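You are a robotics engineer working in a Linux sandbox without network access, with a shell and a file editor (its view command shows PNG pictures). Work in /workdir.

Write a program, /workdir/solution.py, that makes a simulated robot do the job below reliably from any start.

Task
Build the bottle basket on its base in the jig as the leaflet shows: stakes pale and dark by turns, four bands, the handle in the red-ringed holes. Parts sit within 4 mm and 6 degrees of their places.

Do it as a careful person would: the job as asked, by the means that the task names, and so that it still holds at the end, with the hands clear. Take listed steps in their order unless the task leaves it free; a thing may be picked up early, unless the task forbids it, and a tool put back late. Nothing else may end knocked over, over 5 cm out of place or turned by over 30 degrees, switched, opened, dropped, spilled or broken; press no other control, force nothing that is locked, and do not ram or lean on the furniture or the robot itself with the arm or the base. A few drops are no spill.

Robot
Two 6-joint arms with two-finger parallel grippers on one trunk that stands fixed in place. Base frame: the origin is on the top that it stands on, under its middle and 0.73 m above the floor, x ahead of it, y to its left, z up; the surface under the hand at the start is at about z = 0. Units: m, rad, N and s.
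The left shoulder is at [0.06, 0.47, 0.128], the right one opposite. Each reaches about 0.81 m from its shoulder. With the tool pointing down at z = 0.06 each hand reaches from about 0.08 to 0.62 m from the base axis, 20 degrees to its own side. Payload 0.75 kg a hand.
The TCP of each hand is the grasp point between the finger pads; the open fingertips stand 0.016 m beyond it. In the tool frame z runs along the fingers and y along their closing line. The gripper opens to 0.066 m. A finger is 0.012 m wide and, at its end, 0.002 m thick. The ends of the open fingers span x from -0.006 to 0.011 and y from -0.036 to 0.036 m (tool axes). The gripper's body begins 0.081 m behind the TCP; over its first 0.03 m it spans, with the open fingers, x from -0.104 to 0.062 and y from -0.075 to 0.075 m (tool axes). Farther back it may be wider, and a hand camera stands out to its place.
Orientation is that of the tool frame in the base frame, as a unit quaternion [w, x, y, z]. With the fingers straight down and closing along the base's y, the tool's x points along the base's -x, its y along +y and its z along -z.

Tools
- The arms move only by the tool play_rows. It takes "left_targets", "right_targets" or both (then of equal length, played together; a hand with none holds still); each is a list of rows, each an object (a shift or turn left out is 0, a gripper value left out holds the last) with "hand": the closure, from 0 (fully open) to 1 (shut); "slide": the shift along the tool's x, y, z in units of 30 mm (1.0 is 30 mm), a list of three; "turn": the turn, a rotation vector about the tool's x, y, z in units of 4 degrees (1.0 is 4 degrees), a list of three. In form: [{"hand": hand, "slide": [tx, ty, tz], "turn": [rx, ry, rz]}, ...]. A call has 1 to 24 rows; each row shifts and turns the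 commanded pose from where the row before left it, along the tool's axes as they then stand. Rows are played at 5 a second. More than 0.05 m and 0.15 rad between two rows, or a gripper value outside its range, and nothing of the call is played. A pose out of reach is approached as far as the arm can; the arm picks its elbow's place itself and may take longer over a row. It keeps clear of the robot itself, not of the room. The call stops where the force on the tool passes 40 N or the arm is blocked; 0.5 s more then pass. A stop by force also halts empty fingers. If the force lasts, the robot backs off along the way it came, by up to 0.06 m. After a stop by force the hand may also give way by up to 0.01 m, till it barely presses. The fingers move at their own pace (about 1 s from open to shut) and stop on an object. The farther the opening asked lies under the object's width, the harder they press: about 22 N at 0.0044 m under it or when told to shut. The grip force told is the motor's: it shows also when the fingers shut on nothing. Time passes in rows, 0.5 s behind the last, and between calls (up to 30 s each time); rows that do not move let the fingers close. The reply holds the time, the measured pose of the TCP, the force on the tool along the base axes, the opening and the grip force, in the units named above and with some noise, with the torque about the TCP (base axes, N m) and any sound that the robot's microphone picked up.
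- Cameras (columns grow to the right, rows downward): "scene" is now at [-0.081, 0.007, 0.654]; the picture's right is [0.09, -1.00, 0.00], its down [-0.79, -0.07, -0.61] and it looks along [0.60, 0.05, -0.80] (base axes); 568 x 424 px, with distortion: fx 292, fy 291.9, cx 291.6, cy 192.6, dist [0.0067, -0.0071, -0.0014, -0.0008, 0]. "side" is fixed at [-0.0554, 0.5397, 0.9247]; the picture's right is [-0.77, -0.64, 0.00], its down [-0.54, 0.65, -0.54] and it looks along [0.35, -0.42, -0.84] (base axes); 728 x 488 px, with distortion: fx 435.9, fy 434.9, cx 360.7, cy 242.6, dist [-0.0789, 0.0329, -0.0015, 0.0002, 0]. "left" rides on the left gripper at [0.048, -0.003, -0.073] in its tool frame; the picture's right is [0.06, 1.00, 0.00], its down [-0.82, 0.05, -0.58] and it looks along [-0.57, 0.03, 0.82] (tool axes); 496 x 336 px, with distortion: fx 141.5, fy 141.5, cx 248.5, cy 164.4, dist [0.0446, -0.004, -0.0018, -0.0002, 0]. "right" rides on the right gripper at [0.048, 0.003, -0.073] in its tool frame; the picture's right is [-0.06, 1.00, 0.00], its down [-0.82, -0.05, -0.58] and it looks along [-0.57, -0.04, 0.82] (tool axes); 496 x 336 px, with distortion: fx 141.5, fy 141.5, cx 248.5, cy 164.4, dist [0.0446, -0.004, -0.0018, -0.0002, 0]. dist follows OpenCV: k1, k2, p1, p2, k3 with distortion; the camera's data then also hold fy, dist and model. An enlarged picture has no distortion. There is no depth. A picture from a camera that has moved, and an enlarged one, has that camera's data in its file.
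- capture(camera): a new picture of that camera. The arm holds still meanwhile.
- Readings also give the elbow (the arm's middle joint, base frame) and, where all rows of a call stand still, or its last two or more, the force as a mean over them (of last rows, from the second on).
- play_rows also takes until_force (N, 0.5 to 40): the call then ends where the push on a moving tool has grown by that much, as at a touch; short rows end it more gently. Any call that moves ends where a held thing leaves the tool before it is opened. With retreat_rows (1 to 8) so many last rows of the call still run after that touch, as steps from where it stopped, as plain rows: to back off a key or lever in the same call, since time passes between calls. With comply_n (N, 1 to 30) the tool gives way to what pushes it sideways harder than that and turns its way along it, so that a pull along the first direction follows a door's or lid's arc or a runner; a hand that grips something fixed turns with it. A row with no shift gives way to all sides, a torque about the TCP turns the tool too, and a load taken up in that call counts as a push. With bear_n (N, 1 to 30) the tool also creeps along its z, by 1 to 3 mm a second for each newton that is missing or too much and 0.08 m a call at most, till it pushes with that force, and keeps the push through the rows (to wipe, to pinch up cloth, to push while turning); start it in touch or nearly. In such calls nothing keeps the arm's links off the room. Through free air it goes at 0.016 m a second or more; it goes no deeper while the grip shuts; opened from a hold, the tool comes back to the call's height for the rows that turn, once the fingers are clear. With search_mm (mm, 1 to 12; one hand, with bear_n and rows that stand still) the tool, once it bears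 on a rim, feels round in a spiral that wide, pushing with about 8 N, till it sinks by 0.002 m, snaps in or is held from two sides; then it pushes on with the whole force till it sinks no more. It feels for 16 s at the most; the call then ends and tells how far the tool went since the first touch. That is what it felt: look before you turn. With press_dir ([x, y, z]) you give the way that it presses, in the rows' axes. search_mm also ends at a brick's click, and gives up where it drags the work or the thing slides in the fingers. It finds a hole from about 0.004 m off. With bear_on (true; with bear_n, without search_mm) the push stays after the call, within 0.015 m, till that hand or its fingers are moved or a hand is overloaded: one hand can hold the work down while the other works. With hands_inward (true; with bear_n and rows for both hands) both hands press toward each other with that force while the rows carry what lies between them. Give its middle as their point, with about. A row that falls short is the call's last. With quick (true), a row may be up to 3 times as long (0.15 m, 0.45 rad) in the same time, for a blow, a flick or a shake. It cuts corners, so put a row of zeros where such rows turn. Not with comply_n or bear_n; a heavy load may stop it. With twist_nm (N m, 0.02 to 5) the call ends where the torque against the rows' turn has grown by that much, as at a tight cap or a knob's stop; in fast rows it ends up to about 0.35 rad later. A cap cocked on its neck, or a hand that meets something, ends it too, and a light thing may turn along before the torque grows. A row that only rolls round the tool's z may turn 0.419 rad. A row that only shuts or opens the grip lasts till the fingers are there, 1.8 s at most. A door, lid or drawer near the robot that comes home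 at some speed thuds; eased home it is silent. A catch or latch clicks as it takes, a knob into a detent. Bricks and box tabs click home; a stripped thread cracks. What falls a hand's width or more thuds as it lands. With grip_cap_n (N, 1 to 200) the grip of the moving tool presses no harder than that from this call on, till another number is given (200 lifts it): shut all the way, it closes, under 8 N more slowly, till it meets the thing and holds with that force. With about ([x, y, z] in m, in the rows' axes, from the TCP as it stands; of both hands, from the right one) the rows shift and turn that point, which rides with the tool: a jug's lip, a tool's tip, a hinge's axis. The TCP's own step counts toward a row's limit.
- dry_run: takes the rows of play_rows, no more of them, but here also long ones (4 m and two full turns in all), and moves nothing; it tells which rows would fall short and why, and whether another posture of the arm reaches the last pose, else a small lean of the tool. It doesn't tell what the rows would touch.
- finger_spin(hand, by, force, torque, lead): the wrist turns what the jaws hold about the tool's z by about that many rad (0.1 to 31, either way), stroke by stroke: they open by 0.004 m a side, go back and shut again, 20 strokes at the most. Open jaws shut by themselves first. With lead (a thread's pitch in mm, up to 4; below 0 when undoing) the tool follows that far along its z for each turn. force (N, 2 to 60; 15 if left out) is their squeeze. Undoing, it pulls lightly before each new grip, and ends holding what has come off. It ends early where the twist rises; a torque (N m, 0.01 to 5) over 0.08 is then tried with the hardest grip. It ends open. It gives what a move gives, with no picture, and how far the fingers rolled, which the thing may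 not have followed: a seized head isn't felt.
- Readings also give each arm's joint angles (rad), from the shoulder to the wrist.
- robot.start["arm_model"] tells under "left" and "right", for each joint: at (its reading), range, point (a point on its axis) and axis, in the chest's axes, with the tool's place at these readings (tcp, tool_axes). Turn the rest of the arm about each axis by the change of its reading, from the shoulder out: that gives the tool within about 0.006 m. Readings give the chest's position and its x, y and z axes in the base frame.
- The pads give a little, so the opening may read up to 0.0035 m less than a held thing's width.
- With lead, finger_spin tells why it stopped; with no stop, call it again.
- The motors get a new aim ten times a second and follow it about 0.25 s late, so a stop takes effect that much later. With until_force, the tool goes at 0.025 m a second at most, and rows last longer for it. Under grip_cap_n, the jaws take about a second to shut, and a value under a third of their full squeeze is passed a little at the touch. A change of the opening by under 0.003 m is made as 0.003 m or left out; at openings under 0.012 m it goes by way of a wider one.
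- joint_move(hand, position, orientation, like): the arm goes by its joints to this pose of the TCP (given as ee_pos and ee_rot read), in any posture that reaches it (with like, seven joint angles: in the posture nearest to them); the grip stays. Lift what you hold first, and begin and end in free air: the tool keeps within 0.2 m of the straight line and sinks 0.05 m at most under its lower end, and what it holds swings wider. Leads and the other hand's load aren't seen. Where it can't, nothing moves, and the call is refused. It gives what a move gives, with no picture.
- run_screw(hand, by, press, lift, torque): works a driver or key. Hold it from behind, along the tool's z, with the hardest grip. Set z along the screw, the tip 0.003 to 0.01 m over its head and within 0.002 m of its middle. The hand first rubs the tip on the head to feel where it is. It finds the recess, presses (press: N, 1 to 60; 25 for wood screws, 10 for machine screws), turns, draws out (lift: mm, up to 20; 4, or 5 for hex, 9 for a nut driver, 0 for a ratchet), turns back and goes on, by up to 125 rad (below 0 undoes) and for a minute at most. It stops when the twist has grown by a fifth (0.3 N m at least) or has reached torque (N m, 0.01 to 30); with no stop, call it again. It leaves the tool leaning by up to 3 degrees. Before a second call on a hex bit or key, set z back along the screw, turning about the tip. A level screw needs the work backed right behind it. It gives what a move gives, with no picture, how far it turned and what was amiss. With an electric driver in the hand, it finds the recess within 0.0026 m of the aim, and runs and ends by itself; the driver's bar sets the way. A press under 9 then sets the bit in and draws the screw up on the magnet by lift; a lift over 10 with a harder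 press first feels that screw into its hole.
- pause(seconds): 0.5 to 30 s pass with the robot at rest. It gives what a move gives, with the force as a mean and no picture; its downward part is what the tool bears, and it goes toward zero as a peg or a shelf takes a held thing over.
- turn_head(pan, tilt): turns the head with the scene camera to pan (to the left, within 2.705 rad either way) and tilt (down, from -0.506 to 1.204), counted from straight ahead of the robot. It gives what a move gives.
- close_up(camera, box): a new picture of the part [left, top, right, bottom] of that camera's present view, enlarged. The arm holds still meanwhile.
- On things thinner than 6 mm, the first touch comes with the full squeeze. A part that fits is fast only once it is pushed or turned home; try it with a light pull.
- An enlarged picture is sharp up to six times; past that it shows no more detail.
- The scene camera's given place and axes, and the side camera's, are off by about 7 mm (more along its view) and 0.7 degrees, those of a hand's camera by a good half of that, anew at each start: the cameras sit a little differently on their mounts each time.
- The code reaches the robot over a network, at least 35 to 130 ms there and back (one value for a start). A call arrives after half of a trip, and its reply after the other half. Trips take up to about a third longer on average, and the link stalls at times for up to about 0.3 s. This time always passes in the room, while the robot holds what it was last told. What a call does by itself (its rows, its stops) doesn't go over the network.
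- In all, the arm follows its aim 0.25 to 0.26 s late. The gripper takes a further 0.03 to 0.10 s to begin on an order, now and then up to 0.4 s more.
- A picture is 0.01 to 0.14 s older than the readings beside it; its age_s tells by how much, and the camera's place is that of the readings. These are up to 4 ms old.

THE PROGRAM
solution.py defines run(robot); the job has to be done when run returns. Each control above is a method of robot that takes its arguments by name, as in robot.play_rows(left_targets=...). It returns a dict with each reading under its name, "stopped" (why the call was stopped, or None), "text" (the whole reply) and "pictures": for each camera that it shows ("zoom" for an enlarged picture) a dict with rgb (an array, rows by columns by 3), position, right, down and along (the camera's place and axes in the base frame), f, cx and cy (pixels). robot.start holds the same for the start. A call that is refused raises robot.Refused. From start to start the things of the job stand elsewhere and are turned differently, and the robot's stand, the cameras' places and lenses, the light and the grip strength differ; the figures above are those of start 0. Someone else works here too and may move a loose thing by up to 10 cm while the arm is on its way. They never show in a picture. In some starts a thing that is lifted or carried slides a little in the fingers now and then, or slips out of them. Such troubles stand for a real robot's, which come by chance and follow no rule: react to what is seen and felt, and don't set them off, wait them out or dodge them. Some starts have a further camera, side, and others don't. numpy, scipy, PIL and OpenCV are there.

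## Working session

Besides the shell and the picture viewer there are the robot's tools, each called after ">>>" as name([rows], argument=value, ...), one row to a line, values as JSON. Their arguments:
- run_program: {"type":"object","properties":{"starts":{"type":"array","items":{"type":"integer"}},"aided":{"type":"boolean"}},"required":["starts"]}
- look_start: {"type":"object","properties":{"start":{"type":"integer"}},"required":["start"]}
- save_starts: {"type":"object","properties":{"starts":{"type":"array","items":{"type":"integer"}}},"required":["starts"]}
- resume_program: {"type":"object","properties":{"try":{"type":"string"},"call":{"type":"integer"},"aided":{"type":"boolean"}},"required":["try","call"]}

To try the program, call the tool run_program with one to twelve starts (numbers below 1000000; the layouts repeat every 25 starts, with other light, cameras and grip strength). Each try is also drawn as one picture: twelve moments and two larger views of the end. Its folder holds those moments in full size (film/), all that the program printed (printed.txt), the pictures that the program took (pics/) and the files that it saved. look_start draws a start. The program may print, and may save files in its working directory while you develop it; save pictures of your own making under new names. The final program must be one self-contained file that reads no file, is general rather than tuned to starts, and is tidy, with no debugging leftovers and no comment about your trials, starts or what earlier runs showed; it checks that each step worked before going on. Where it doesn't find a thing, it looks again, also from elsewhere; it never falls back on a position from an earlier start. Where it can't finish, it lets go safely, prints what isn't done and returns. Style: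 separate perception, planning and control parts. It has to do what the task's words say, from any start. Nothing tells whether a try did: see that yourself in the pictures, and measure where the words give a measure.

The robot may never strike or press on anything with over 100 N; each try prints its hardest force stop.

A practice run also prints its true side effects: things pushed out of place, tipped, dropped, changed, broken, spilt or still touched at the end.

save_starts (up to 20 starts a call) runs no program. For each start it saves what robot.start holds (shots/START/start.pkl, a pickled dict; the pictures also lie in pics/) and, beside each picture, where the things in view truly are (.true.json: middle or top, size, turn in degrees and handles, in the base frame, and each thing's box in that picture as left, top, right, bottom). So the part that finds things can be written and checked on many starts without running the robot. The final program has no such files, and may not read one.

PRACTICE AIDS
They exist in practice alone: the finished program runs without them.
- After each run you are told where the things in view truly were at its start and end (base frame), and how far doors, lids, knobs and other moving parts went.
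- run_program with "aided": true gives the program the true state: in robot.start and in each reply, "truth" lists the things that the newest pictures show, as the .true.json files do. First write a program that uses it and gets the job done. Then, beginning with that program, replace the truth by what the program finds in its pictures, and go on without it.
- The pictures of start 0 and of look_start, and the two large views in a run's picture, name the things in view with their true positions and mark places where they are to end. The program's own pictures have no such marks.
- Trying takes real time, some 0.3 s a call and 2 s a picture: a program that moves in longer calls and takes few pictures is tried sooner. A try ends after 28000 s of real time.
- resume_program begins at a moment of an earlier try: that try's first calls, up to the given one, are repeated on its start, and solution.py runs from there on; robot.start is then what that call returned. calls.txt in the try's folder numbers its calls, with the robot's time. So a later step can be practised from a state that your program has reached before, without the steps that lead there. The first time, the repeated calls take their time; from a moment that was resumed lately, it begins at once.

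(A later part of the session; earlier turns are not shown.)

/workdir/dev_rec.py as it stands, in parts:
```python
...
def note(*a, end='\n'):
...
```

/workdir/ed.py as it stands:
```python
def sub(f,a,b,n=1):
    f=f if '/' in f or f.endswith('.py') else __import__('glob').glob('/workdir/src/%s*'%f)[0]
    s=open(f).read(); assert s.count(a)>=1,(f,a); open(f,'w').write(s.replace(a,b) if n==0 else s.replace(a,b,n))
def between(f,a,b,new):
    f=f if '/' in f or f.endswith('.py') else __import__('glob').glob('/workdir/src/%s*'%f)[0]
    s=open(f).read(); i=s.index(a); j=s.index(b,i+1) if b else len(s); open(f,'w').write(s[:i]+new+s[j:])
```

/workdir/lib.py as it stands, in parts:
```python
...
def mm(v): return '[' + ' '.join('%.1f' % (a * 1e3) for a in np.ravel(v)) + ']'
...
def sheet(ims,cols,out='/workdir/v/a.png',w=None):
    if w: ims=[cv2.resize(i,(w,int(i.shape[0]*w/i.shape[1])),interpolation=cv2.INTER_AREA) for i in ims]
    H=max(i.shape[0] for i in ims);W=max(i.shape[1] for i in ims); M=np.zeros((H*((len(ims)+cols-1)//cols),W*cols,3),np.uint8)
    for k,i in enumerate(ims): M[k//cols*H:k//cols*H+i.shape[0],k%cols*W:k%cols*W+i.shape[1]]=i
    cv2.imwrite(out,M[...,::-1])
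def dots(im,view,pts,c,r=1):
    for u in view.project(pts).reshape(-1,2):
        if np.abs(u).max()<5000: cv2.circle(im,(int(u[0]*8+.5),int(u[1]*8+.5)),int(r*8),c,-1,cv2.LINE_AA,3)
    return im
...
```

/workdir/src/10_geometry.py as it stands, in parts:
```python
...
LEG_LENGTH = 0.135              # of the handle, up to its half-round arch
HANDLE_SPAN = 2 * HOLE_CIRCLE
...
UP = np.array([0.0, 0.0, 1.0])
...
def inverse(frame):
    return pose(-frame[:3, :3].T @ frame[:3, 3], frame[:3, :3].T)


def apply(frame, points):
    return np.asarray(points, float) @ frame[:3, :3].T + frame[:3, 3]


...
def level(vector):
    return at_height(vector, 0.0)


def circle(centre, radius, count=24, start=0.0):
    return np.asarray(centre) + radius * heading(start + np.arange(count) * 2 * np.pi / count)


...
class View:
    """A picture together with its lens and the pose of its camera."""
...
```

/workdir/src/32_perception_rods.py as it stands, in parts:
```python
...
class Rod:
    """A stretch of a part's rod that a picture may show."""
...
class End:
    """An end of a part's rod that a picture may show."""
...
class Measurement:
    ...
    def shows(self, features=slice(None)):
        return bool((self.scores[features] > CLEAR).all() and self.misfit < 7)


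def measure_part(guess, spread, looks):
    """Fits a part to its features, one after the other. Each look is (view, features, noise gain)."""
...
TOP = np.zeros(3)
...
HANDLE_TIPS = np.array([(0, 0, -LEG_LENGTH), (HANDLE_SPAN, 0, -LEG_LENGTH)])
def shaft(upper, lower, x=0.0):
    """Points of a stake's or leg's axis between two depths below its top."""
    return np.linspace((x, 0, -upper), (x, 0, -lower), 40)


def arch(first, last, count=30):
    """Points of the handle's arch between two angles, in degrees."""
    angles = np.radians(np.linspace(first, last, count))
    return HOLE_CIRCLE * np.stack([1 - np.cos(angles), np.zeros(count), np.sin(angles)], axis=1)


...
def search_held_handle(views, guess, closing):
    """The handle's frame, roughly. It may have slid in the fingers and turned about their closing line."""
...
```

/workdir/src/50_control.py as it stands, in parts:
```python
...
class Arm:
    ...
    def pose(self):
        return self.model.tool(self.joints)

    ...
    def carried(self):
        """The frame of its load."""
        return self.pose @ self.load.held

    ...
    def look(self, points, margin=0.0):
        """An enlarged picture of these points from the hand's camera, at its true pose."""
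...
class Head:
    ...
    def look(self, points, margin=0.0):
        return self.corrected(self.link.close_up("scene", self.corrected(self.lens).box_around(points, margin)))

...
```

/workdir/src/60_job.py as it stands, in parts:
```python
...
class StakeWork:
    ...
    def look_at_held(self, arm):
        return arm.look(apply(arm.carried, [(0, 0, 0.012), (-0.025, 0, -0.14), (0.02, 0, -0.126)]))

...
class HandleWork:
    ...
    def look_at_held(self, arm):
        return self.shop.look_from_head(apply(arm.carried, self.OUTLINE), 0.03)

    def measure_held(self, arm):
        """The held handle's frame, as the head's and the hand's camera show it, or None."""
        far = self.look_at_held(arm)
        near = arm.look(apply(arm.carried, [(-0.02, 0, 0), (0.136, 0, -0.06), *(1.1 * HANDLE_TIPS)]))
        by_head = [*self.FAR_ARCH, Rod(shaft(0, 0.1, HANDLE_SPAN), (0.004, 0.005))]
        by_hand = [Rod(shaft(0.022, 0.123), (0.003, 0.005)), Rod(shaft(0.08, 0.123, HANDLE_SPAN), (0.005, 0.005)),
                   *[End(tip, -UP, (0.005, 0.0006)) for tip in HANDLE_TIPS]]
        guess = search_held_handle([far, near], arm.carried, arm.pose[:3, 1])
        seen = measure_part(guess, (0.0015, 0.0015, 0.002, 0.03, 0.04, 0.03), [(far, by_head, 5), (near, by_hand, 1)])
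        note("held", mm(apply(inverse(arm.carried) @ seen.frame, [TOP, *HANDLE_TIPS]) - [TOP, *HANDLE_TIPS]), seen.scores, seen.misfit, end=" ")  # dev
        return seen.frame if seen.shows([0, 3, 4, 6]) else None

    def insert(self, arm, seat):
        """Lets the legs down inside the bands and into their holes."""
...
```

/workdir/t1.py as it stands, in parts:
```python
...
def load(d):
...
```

View /workdir/v/a.png

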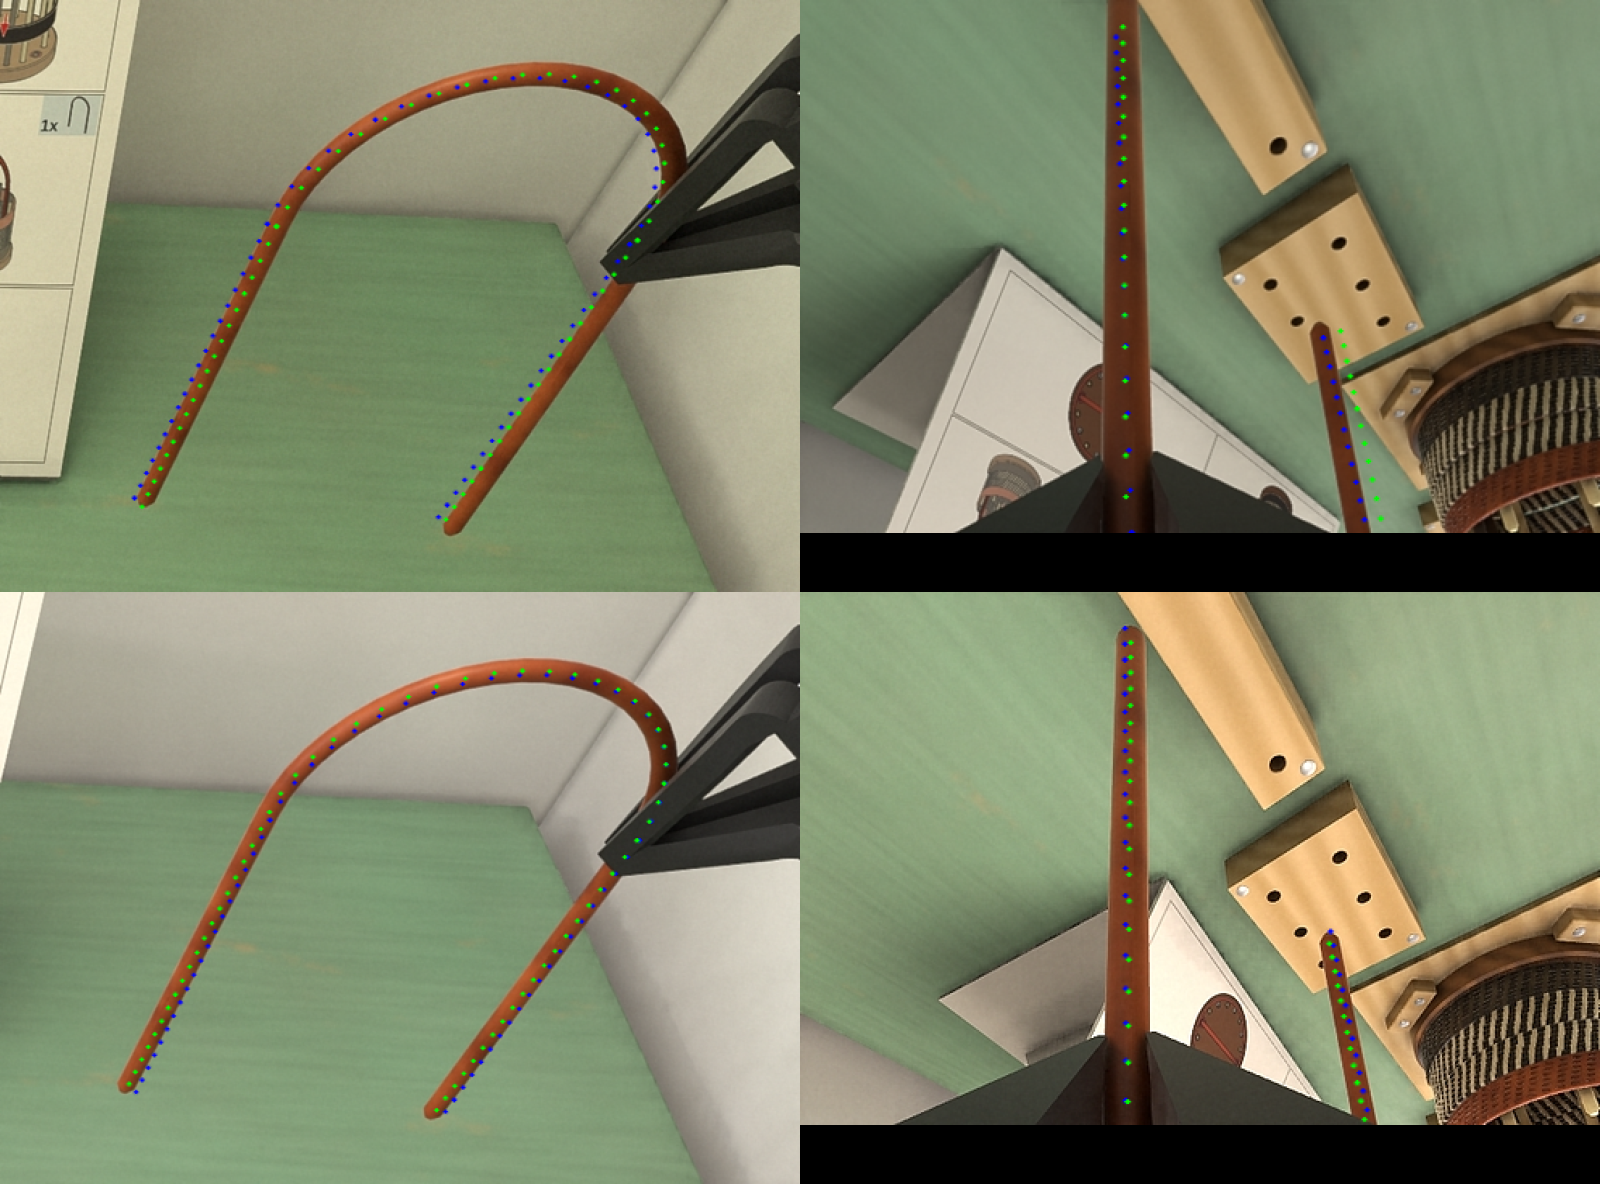

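```bash
cd /workdir && cat > q10.py <<'EOF'
from lib import *
FAR = [Rod(arch(110, 175), (0.008, 0.008)), Rod(arch(60, 110), (0.005, 0.005))]
OUT = np.vstack([shaft(0, LEG_LENGTH)[::3], shaft(0, LEG_LENGTH, HANDLE_SPAN)[::3], arch(0, 180, 25)])
ims=[]
for f,k in (('027_start2',2),('027_start7',2),('021_start2',0),('021_start9',2)):
    d=pickle.load(open('v/hh_%s.pkl'%f,'rb'))[k]
    far,near=[View(*v) for v in d['views']]; g=search_held_handle([far,near],d['guess'],d['closing'])
    by_head = [*FAR, Rod(shaft(0, 0.1, HANDLE_SPAN), (0.004, 0.005))]
    by_hand = [Rod(shaft(0.022, 0.123), (0.003, 0.005)), Rod(shaft(0.08, 0.123, HANDLE_SPAN), (0.005, 0.005)),*[End(tip, -UP, (0.005, 0.0006)) for tip in HANDLE_TIPS]]
    s=measure_part(g, (0.0015, 0.0015, 0.002, 0.03, 0.04, 0.03), [(far, by_head, 5), (near, by_hand, 1)])
    ax=near.frame[:3,2]; print(f, s.scores, np.degrees(np.arccos(-ax[2])))
    for v in (far,near):
        im=v.picture['rgb'].copy(); dots(im,v,apply(s.frame,OUT),(0,255,0)); ims.append(im)
sheet(ims,4,w=480)
EOF
python3 q10.py
```

```text
027_start2 [0.5212 0.6084 0.5517 0.6324 0.705  0.428  0.6341] 62.48500309129938
027_start7 [0.6156 0.6673 0.7237 0.6728 0.7613 0.6109 0.7661] 60.7599679611322
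021_start2 [0.5488 0.6105 0.6378 0.7188 0.6785 0.3896 0.7013] 62.967215607640604
021_start9 [0.563  0.6499 0.7296 0.6648 0.6862 0.4297 0.6384] 63.227458330447355
```

View /workdir/v/a.png

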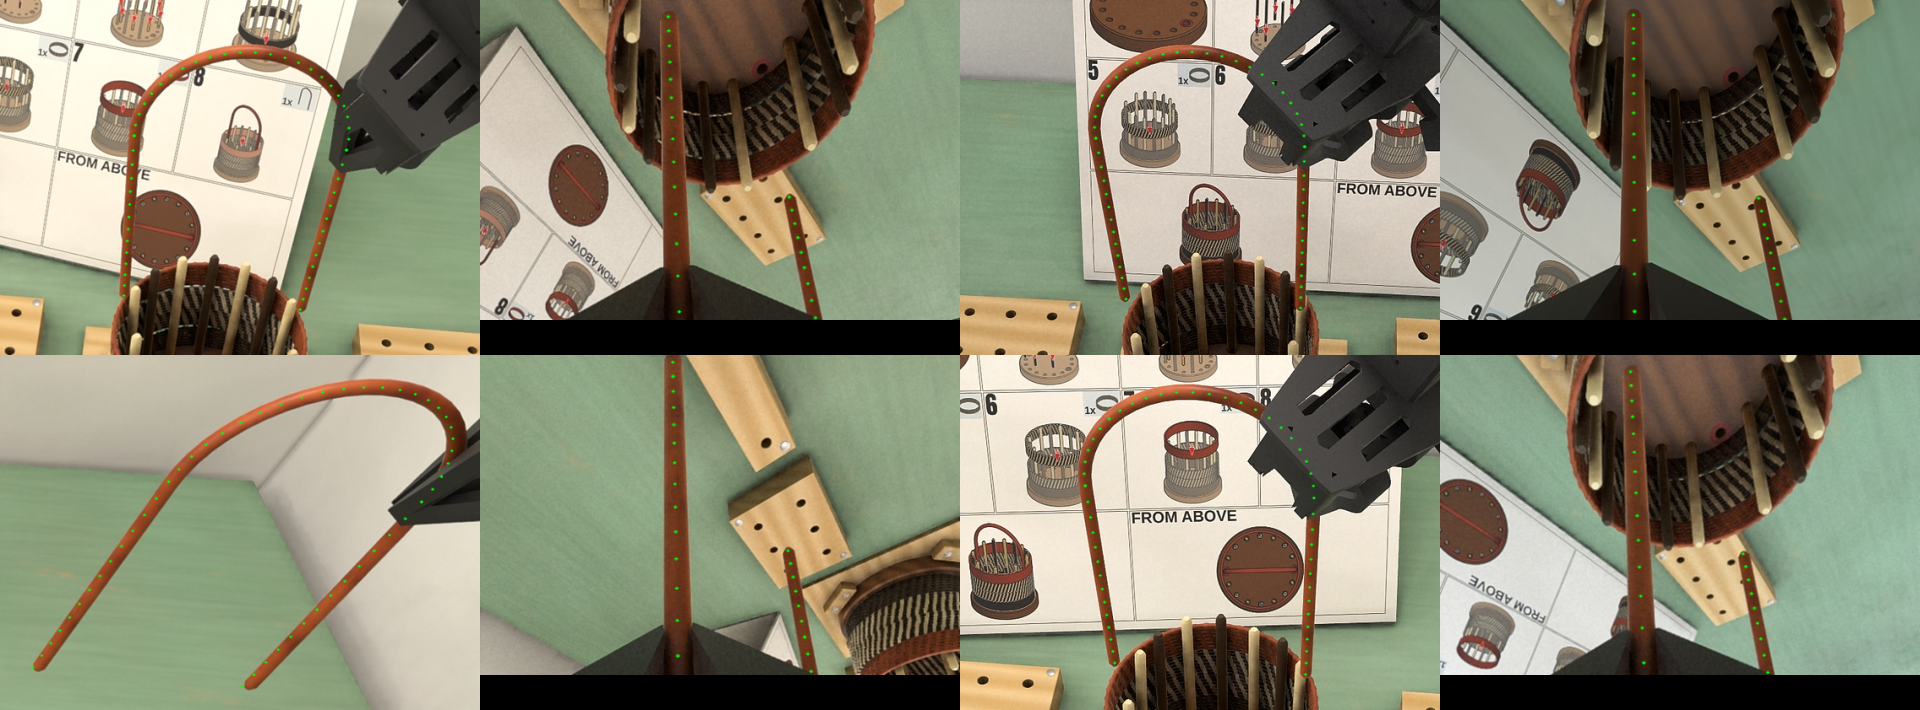

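```bash
cd /workdir && cat > q9.py <<'EOF'
from lib import *
FAR = [Rod(arch(110, 175), (0.008, 0.008)), Rod(arch(60, 110), (0.005, 0.005))]
for f in sorted(glob.glob('v/hh_*.pkl')):
    for d in pickle.load(open(f,'rb')):
        far,near=[View(*v) for v in d['views']]; g=search_held_handle([far,near],d['guess'],d['closing'])
        by_head = [*FAR, Rod(shaft(0, 0.1, HANDLE_SPAN), (0.004, 0.005))]
        by_hand = [Rod(shaft(0.022, 0.123), (0.003, 0.005)), Rod(shaft(0.08, 0.123, HANDLE_SPAN), (0.005, 0.005)),*[End(tip, -UP, (0.005, 0.0006)) for tip in HANDLE_TIPS]]
        s0=measure_part(g, (0.0015, 0.0015, 0.002, 0.03, 0.04, 0.03), [(far, by_head, 5), (near, by_hand, 1)])
        by_hand = [Rod(shaft(0.022, 0.123), (0.003, 0.005)), Rod(shaft(0.08, 0.123, HANDLE_SPAN), (0.007, 0.007)),*[End(tip, -UP, (0.008, 0.0006)) for tip in HANDLE_TIPS[::-1]]]
        by_head = [*FAR, Rod(shaft(0, 0.1, HANDLE_SPAN), (0.006, 0.006))]
        s=measure_part(g, (0.0015, 0.0015, 0.002, 0.03, 0.04, 0.03), [(near, by_hand, 1),(far, by_head, 5)])
        print(f[5:-4],d['call'],mm(apply(inverse(s0.frame)@s.frame,HANDLE_TIPS)-HANDLE_TIPS),s.scores.round(2),'%.1f %.1f'%(s0.misfit,s.misfit))
EOF
python3 q9.py
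```

```text
021_start10 967 [-0.1 -0.1 0.0 -0.1 -0.1 0.0] [0.74 0.76 0.77 0.62 0.55 0.65 0.6 ] 2.0 2.0
021_start10 970 [0.1 0.1 -0.2 0.1 0.0 -0.0] [0.74 0.75 0.75 0.64 0.55 0.65 0.62] 2.5 2.7
021_start10 974 [0.1 -0.0 -0.1 0.1 -0.0 -0.0] [0.7  0.76 0.76 0.59 0.55 0.62 0.64] 1.9 1.8
021_start10 977 [0.2 0.0 -0.3 0.2 -0.0 -0.1] [0.67 0.73 0.79 0.58 0.56 0.6  0.64] 1.4 1.6
021_start10 1057 [0.1 0.0 -0.1 0.1 -0.0 0.0] [0.65 0.76 0.8  0.54 0.56 0.65 0.64] 2.4 2.5
021_start10 1060 [0.2 0.1 -0.3 0.2 0.0 -0.1] [0.66 0.75 0.79 0.57 0.56 0.66 0.64] 1.1 2.0
021_start10 1116 [0.2 -0.2 -0.4 0.2 -0.1 -0.2] [0.68 0.72 0.75 0.56 0.56 0.68 0.61] 1.9 2.2
021_start10 1119 [-0.0 -0.1 -0.1 -0.0 -0.0 0.0] [0.66 0.75 0.74 0.6  0.55 0.61 0.62] 1.5 1.7
021_start10 1180 [-0.0 0.1 -0.2 -0.0 -0.0 -0.1] [0.65 0.68 0.74 0.58 0.58 0.69 0.64] 2.4 2.4
021_start10 1183 [-0.2 0.1 -0.1 -0.2 0.0 -0.2] [0.69 0.67 0.72 0.59 0.56 0.59 0.64] 2.0 2.0
021_start10 1186 [-0.0 -0.0 -0.1 -0.0 -0.1 -0.1] [0.64 0.67 0.74 0.56 0.56 0.66 0.65] 2.2 2.5
021_start10 1189 [0.0 -0.1 -0.0 0.0 -0.1 0.1] [0.7  0.68 0.77 0.56 0.56 0.6  0.67] 2.5 2.5
021_start10 1192 [0.1 0.0 -0.4 0.1 0.0 -0.6] [0.67 0.67 0.75 0.56 0.58 0.66 0.64] 2.4 2.3
021_start2 768 [4.5 -3.4 -2.1 4.5 -1.1 -4.1] [0.69 0.69 0.71 0.43 0.28 0.49 0.05] 4.3 7.8
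021_start2 771 [5.7 -4.2 -2.8 5.7 -1.5 -5.0] [ 0.69  0.7   0.64  0.38  0.22  0.48 -0.17] 5.0 9.8
021_start2 775 [0.0 0.1 0.1 0.0 -0.0 0.4] [0.66 0.71 0.65 0.49 0.54 0.62 0.56] 2.6 2.6
021_start2 778 [0.3 0.1 -0.5 0.3 0.0 -0.3] [0.68 0.69 0.69 0.51 0.54 0.59 0.59] 2.6 2.2
021_start2 822 [0.2 -0.0 -0.2 0.2 -0.0 -0.2] [0.67 0.71 0.68 0.49 0.52 0.62 0.54] 2.8 2.8
021_start2 825 [0.0 0.0 0.0 0.0 0.0 -0.0] [0.67 0.69 0.72 0.49 0.54 0.59 0.58] 1.2 1.1
021_start2 898 [0.0 0.1 -0.1 0.0 0.0 0.1] [0.68 0.72 0.68 0.44 0.52 0.63 0.57] 1.6 1.2
021_start7 873 [0.0 -0.1 -0.0 0.0 -0.0 -0.0] [0.71 0.76 0.81 0.69 0.55 0.65 0.63] 3.6 3.4
021_start7 876 [0.1 0.0 -0.2 0.1 0.0 -0.1] [0.71 0.77 0.79 0.71 0.55 0.65 0.63] 4.3 4.5
021_start7 880 [0.0 0.0 -0.2 0.0 0.0 -0.2] [0.7  0.77 0.78 0.42 0.62 0.68 0.74] 3.5 3.9
021_start7 883 [0.0 -0.2 0.3 0.0 0.0 0.0] [0.7  0.77 0.78 0.42 0.6  0.63 0.75] 4.6 5.2
021_start7 960 [0.0 0.0 -0.1 0.0 -0.0 0.1] [0.7  0.74 0.76 0.63 0.58 0.63 0.68] 2.9 3.0
021_start7 963 [0.0 -0.0 -0.2 0.0 -0.1 0.1] [0.74 0.72 0.78 0.64 0.58 0.65 0.68] 2.9 2.9
021_start7 966 [-0.1 -0.0 0.3 -0.1 -0.1 0.2] [0.71 0.72 0.74 0.64 0.6  0.64 0.68] 3.1 3.2
021_start7 969 [-0.1 -0.1 0.1 -0.1 -0.0 0.1] [0.69 0.71 0.8  0.64 0.57 0.63 0.68] 3.0 2.8
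021_start7 972 [-0.1 0.0 -0.1 -0.1 0.0 -0.2] [0.69 0.72 0.75 0.63 0.55 0.65 0.69] 3.0 2.8
021_start9 637 [-0.2 -0.1 0.1 -0.2 -0.0 -0.2] [0.67 0.69 0.7  0.58 0.56 0.65 0.65] 2.7 2.6
021_start9 640 [0.1 0.1 -0.1 0.1 0.1 -0.0] [0.7  0.7  0.67 0.59 0.58 0.65 0.66] 2.3 2.3
021_start9 644 [-0.2 0.1 0.0 -0.2 0.0 0.1] [0.65 0.68 0.63 0.43 0.56 0.65 0.72] 1.9 1.8
027_start10 1020 [-0.2 -0.3 -2.5 -0.4 -7.3 -2.2] [0.74 0.75 0.72 0.47 0.54 0.64 0.6 ] 2.1 7.5
027_start10 1023 [5.8 -5.3 -7.0 5.8 -8.3 -7.9] [ 0.74  0.76  0.78  0.43  0.24  0.16 -0.12] 2.0 6.2
027_start10 1026 [-0.2 -0.0 -2.7 -0.4 -6.7 -2.0] [0.76 0.75 0.75 0.42 0.55 0.63 0.6 ] 2.1 6.2
027_start10 1029 [1.0 -1.3 -3.6 0.9 -7.1 -3.0] [0.75 0.74 0.72 0.47 0.56 0.4  0.6 ] 2.0 10.4
027_start10 1032 [1.5 -1.8 -7.0 1.3 -8.5 -6.4] [0.75 0.77 0.72 0.43 0.43 0.26 0.39] 2.5 10.8
027_start2 802 [0.1 0.0 -0.0 0.1 -0.0 0.0] [0.65 0.69 0.68 0.6  0.53 0.65 0.64] 2.1 2.2
027_start2 805 [-0.1 0.1 0.0 -0.1 0.1 -0.0] [0.65 0.67 0.68 0.64 0.54 0.65 0.63] 2.0 2.0
027_start2 809 [0.4 0.3 -0.7 0.4 -0.0 -0.3] [0.66 0.72 0.64 0.42 0.52 0.6  0.55] 2.0 1.8
027_start2 812 [-0.1 0.1 0.1 -0.1 -0.0 0.1] [0.65 0.71 0.67 0.44 0.53 0.56 0.57] 2.1 2.1
027_start7 981 [0.1 -0.0 -0.1 0.1 -0.0 0.1] [0.74 0.77 0.82 0.7  0.56 0.66 0.63] 2.8 2.8
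027_start7 984 [-0.1 0.1 0.1 -0.1 -0.0 0.0] [0.76 0.75 0.74 0.74 0.57 0.65 0.61] 2.3 2.6
027_start7 988 [0.0 -0.0 -0.1 0.0 0.0 -0.2] [0.67 0.76 0.77 0.61 0.6  0.66 0.73] 1.8 1.7
027_start7 991 [-0.0 -0.1 0.1 -0.0 -0.0 0.1] [0.71 0.75 0.73 0.65 0.6  0.6  0.73] 1.8 1.6
027_start7 1055 [-0.0 0.0 0.0 -0.0 -0.0 -0.0] [0.7  0.78 0.73 0.55 0.61 0.63 0.74] 2.1 2.3
027_start7 1058 [-0.3 0.0 0.5 -0.3 0.0 0.2] [0.72 0.78 0.73 0.62 0.6  0.61 0.74] 2.4 2.3
027_start8 797 [0.0 0.0 -0.1 0.0 -0.0 -0.0] [0.63 0.76 0.79 0.61 0.54 0.65 0.59] 1.9 1.7
027_start8 800 [0.3 0.0 -0.7 0.3 0.0 -0.2] [0.65 0.75 0.75 0.66 0.55 0.65 0.58] 1.8 1.2
027_start8 804 [-0.0 -0.0 0.2 -0.0 0.0 0.2] [0.71 0.77 0.75 0.61 0.54 0.64 0.7 ] 1.8 1.9
```

```bash
cd /workdir && python3 - <<'EOF'
from ed import *
between('60','''        far = self.look_at_held(arm)
        near = arm.look(apply(arm.carried, [(-0.02''','''        note("held", mm(apply(inverse(arm.carried) @ seen.frame, [TOP, *HANDLE_TIPS])''','''        far = self.look_at_held(arm)
        near = arm.look(apply(arm.carried, [(-0.02, 0, 0), (0.136, 0, -0.06), *circle(HANDLE_TIPS[0], 0.025),
                                            *circle(HANDLE_TIPS[1], 0.02)]))
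        by_hand = [Rod(shaft(0.022, 0.123), (0.003, 0.005)), Rod(shaft(0.08, 0.123, HANDLE_SPAN), (0.007, 0.007)),
                   End(HANDLE_TIPS[1], -UP, (0.008, 0.0006))]
        by_head = [*self.FAR_ARCH, Rod(shaft(0, 0.1, HANDLE_SPAN), (0.006, 0.006))]
        doubt = 3 + 40 * np.linalg.norm(level(arm.carried[:3, 3] - self.scene.base.centre))   # of the head's view
        looks = [(near, by_hand, 1), (far, by_head, doubt), (near, [End(HANDLE_TIPS[0], -UP, (0.005, 0.0006))], 1)]
        guess = search_held_handle([far, near], arm.carried, arm.pose[:3, 1])
        seen = measure_part(guess, (0.0015, 0.0015, 0.002, 0.03, 0.04, 0.03), looks)
''')
sub('60','seen.shows([0, 3, 4, 6])','seen.shows(slice(4))')
EOF
for s in 10 7; do grep -A14 "dark [0-9]" runs/027_start$s/notes.txt | sed -e 's/racked.*op [0-9.]* //' -e 's/\[0\.[0-9]* 0\.[0-9]* 0\.[0-9]*\]//g' | cut -c1-260 | head -36; echo; done
```

```text
60 dark 14 (8 0.8) held [0.1 1.0 -0.6 0.8 1.6 -0.6]  1.37 lu 85 [-0.8 0.8 4.5] [0.1 0.6 -2.8] slid [0.4] [0.64] 
91 dark 12 (8 0.5) held [0.0 0.2 -1.2 1.6 0.7 -1.2]  0.69 lu 121 [-0.6 0.5 0.6] [1.1 -0.0 -0.8] MISS
    (9 0.2) held [0.0 0.3 -0.2 0.0 0.3 -0.2]  0.90 lu 131 [-0.0 -0.5 3.6] [-0.9 0.2 -6.6] slid [0.7] [0.71] 
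137 dark 2 (8 0.1) held [0.1 0.2 -0.3 2.4 0.2 -0.3]  1.05 lu 162 [-0.5 0.5 2.9] [-0.7 -0.6 -6.8] slid [0.5] [0.69] 
168 dark 10 (7 0.2) held [0.0 0.1 -1.3 2.3 0.2 -1.3]  0.65 lu 203 [0.6 -0.3 4.1] [2.1 1.0 -0.7] MISS
    (7 0.1) held [0.0 0.3 0.2 -0.1 0.2 0.2]  1.24 lu 213 [0.7 0.2 4.6] [1.8 0.3 -1.0] MISS
    (6 0.2) held [-0.1 -0.3 -0.2 0.3 -0.1 -0.2]  0.97 lu 223 [1.0 0.2 5.5] [1.9 -0.4 -1.1] MISS
    (7 0.3) held [-0.0 0.1 0.1 -0.4 0.1 0.1]  0.30 lu 233 [-0.4 -0.5 4.0] [1.2 0.1 -0.9] MISS
    (7 0.1) held [-0.1 -0.1 0.2 -0.3 0.1 0.2]  1.30 lu 248 [0.6 0.5 5.9] [0.4 0.4 -2.7] slid [0.6] [0.73] 
254 dark 4 (5 0.2) held [0.1 0.1 -0.8 2.4 0.3 -0.8]  1.04 lu 274 [-0.1 -0.4 3.4] [3.0 -1.3 -0.5] MISS
    (5 0.2) held [-0.1 -0.0 -0.0 -1.6 0.3 -0.0]  0.58 lu 284 [0.3 -0.5 5.7] [1.5 -0.3 -0.5] MISS
    (5 0.3) held [0.0 0.1 0.1 0.1 -0.2 0.1]  0.56 lu 309 [0.4 0.6 6.7] [4.5 0.0 -0.9] MISS
    (5 0.4) held [-0.2 -0.3 0.2 -2.7 0.1 0.2]  1.01 lu 319 [-0.6 0.4 5.4] [3.7 0.1 -0.4] MISS
    (5 0.2) held [-0.1 0.2 0.3 -2.3 -0.4 0.3]  0.80 lu 359 [-0.4 -0.6 6.6] [1.7 -0.4 -0.4] MISS
    (5 0.3) held [0.0 0.1 -0.0 0.6 0.4 -0.0]  1.02 lu 369 [-0.5 0.1 3.1] [2.2 0.5 -0.4] MISS
    (5 0.2) held [-0.0 -0.1 0.1 0.1 0.0 0.1]  0.62 lu 384 [0.3 0.4 6.0] [1.9 0.1 -0.3] MISS
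    (5 0.1) held [-0.1 -0.1 0.1 -0.9 0.0 0.1]  1.07 lu 394 [-0.5 -0.7 4.4] [0.7 0.1 -2.6] slid [0.7] [0.70] MISS
    (5 0.6) held [-0.1 -0.0 0.0 -0.9 0.0 0.0]  0.58 lu 406 [0.7 -0.2 7.6] [4.0 0.0 -0.2] MISS
    (5 0.3) held [-0.1 0.2 0.3 -1.9 -0.1 0.3]  0.98 lu 416 [0.4 0.3 7.1] [3.1 1.0 -0.0] MISS
    (5 0.2) held [-0.0 0.3 0.1 -1.1 -0.2 0.1]  0.92 lu 431 [0.4 -0.9 6.7] [2.8 -0.4 -0.0] MISS
    (5 0.3) held [-0.1 -0.1 0.2 -2.0 -0.3 0.2]  0.66 lu 451 [-0.7 0.4 2.5] [5.1 -1.4 0.2] MISS
    (5 0.0) held [-0.3 -0.2 -1.0 -1.5 0.3 -1.0]  0.79 lu 466 [0.1 -0.4 6.8] [0.6 -0.0 -3.2] slid [0.6] [0.67] 
472 dark 6 (5 0.2) held [-0.0 -0.2 -0.8 1.7 0.0 -0.8]  0.55 lu 492 [0.7 -0.0 5.6] [2.6 0.0 -0.7] MISS
    (5 0.1) held [-0.1 0.2 0.2 -2.2 -0.1 0.2]  0.74 lu 502 [0.5 -0.7 5.5] [2.8 0.6 -0.2] MISS
    (5 0.1) held [-0.1 -0.1 0.1 -1.2 0.1 0.1]  0.87 lu 512 [0.8 0.5 8.1] [3.3 2.3 -0.6] MISS
    (5 0.1) held [-0.2 -0.2 0.3 -2.1 0.2 0.3]  0.74 lu 527 [0.1 -0.1 5.4] [3.9 -0.4 -0.3] MISS
    (6 0.3) held [-0.0 0.3 0.0 -1.3 -0.0 0.0]  0.91 lu 542 [0.7 0.4 4.1] [0.4 0.1 -5.5] slid [0.8] [0.65] 
tops
rack pale [-3.0 -6.0 0.0] 0.62

553 pale 9 (6 0.1) held [0.3 0.3 0.4 4.0 0.7 0.5]  0.79 lu 573 [0.2 0.3 4.1] [1.1 -0.1 -2.0] MISS
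    (6 0.4) held [0.0 0.4 0.1 2.5 -0.3 0.1]  1.19 lu 583 [0.9 -0.2 5.2] [1.3 -1.0 -4.6] slid [-1.4] [0.48] 
589 pale 11 (3 0.6) held [0.3 -0.2 0.4 2.8 0.2 0.5]  1.07 lu 624 [0.4 -1.0 6.3] [0.7 -0.1 -5.0] slid [1.7] [0.57] 
630 pale 7 (4 0.3) held [0.2 0.3 0.9 2.9 -0.0 0.9]  0.67 lu 660 [1.2 -0.3 7.2] [-0.2 -0.8 -5.5] slid [-0.1] [0.53] 
666 pale 13 (3 0.5) held [0.4 0.0 1.1 3.3 0.0 1.1]  0.59 lu 686 [0.6 0.4 4.6] [0.6 -0.9 -4.2] slid [-1.1] [0.38] 
692 pale 5 (2 0.3) held [0.3 0.1 1.0 3.2 0.0 1.0]  1.21 lu 712 [-0.0 -0.0 3.7] [1.7 -0.3 -4.8] slid [-3.1] [0.35] 

60 dark 14 (10 0.5) held [0.2 0.3 -0.4 2.0 0.7 -0.3]  0.73 lu 95 [-0.5 -1.2 5.3] [-0.1 -0.5 -2.9] slid [0.5] [0.72] MISS
    (9 1.0) held [-0.0 0.2 -0.1 -0.9 -0.2 -0.1]  0.56 lu 107 [0.4 -0.9 6.1] [0.6 -0.1 -3.0] slid [0.1] [0.72] 
113 dark 12 (8 1.8) held [0.4 0.3 -0.2 5.0 1.1 -0.2]  1.09 lu 133 [-0.9 -0.3 1.9] [0.7 0.2 -3.2] slid [0.0] [0.71] 
139 dark 2 (8 0.6) held [0.4 0.5 -0.2 3.6 0.4 -0.1]  0.95 lu 164 [-0.0 -0.2 4.8] [-0.2 -0.4 -3.4] slid [0.5] [0.70] 
170 dark 10 (7 0.5) held [0.1 -0.0 -0.2 2.6 0.4 -0.2]  0.51 lu 190 [0.3 0.9 5.3] [3.3 1.9 -0.5] MISS
    (6 0.8) held [-0.2 -0.2 0.1 -1.2 0.6 0.1]  0.98 lu 210 [0.9 0.7 6.2] [-0.4 0.8 -4.1] slid [0.4] [0.74] 
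216 dark 4 (6 0.3) held [0.2 0.0 -0.4 3.3 0.0 -0.4]  0.59 lu 251 [0.6 -0.7 3.1] [2.6 -0.7 -0.6] MISS
    (5 0.5) held [-0.0 -0.0 -0.3 0.3 0.2 -0.3]  0.16 lu 261 [0.8 -0.6 6.5] [1.3 -0.7 -0.8] MISS
    (5 0.2) held [0.1 0.2 -0.0 0.4 0.2 -0.0]  0.42 lu 271 [0.1 -0.1 7.8] [1.2 0.0 -0.7] MISS
    (6 0.6) held [-0.0 0.0 0.1 0.0 -0.4 0.1]  1.41 lu 286 [-0.0 -0.0 4.7] [4.6 0.1 -0.5] MISS
    (5 0.4) held [-0.2 -0.2 0.2 -2.5 0.6 0.3]  0.64 lu 311 [-0.0 0.4 6.0] [2.8 0.2 -0.6] MISS
    (6 0.1) held [-0.0 -0.1 0.1 0.2 -0.3 0.1]  0.72 lu 321 [-0.3 0.7 4.9] [4.1 1.2 -0.4] MISS
    (5 0.1) held [0.0 0.2 0.3 -0.9 -0.1 0.3]  0.75 lu 351 [-0.9 -0.5 5.2] [3.7 -0.8 -0.0] MISS
    (6 0.2) held [-0.1 0.1 -0.0 -1.9 0.2 -0.0]  0.31 lu 361 [0.7 -0.3 5.9] [-0.3 0.5 -3.5] slid [0.7] [0.69] 
367 dark 6 (6 0.2) held [0.2 -0.0 -0.0 4.1 0.2 0.0]  1.02 lu 397 [-0.3 -0.2 4.2] [2.5 -2.0 -0.6] MISS
    (6 0.4) held [-0.1 -0.0 0.4 -1.7 -0.1 0.4]  1.14 lu 407 [0.2 0.9 7.0] [5.3 0.2 -0.5] MISS
    (6 0.3) held [-0.2 0.1 0.2 -2.9 0.2 0.2]  0.52 lu 427 [-0.6 0.2 4.4] [6.7 0.2 -0.3] MISS
    (6 0.1) held [-0.3 0.0 0.5 -4.5 0.1 0.5]  0.75 lu 437 [1.0 -0.0 5.6] [4.9 0.7 0.1] MISS
    (5 0.1) held [-0.1 0.3 0.2 -3.0 -0.2 0.2]  0.58 lu 452 [-0.1 -0.2 4.8] [2.0 -1.3 0.7] MISS
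    (6 0.5) held [-0.1 -0.3 0.2 0.2 -0.0 0.2]  0.65 lu 462 [0.5 0.6 3.7] [3.9 -0.3 0.3] MISS
    (6 0.5) held [-0.2 -0.1 0.1 -2.2 0.5 0.1]  0.49 lu 492 [0.2 -1.4 5.7] [4.8 -1.3 0.5] MISS
    (6 0.4) held [-0.1 0.3 0.3 -3.1 -0.3 0.3]  0.80 lu 507 [0.1 0.2 6.7] [-1.0 -0.3 -4.4] slid [0.3] [0.71] 
tops 12[3.3 0.9]
rack pale [-2.0 -6.0 0.0] 0.58

518 pale 9 (5 0.8) held [0.2 -0.1 0.7 1.1 0.4 0.7]  0.72 lu 538 [0.2 -0.0 3.3] [-0.1 0.2 -3.8] slid [-0.0] [0.59] 
544 pale 11 (2 1.0) held [0.2 0.1 0.9 2.6 -0.3 0.9]  0.84 lu 574 [1.2 0.1 6.7] [1.6 0.7 -3.7] slid [0.3] [0.64] 
580 pale 7 (4 0.5) held [0.2 0.0 0.9 2.0 -0.3 0.9]  0.89 lu 600 [0.0 -0.1 3.7] [-1.1 0.3 -2.9] slid [-0.1] [0.52] 
606 pale 13 (3 0.3) held [0.2 0.1 1.1 1.5 -0.4 1.1]  0.52 lu 631 [1.1 0.3 7.6] [-1.1 0.4 -6.6] slid [-0.1] [0.67] 
```

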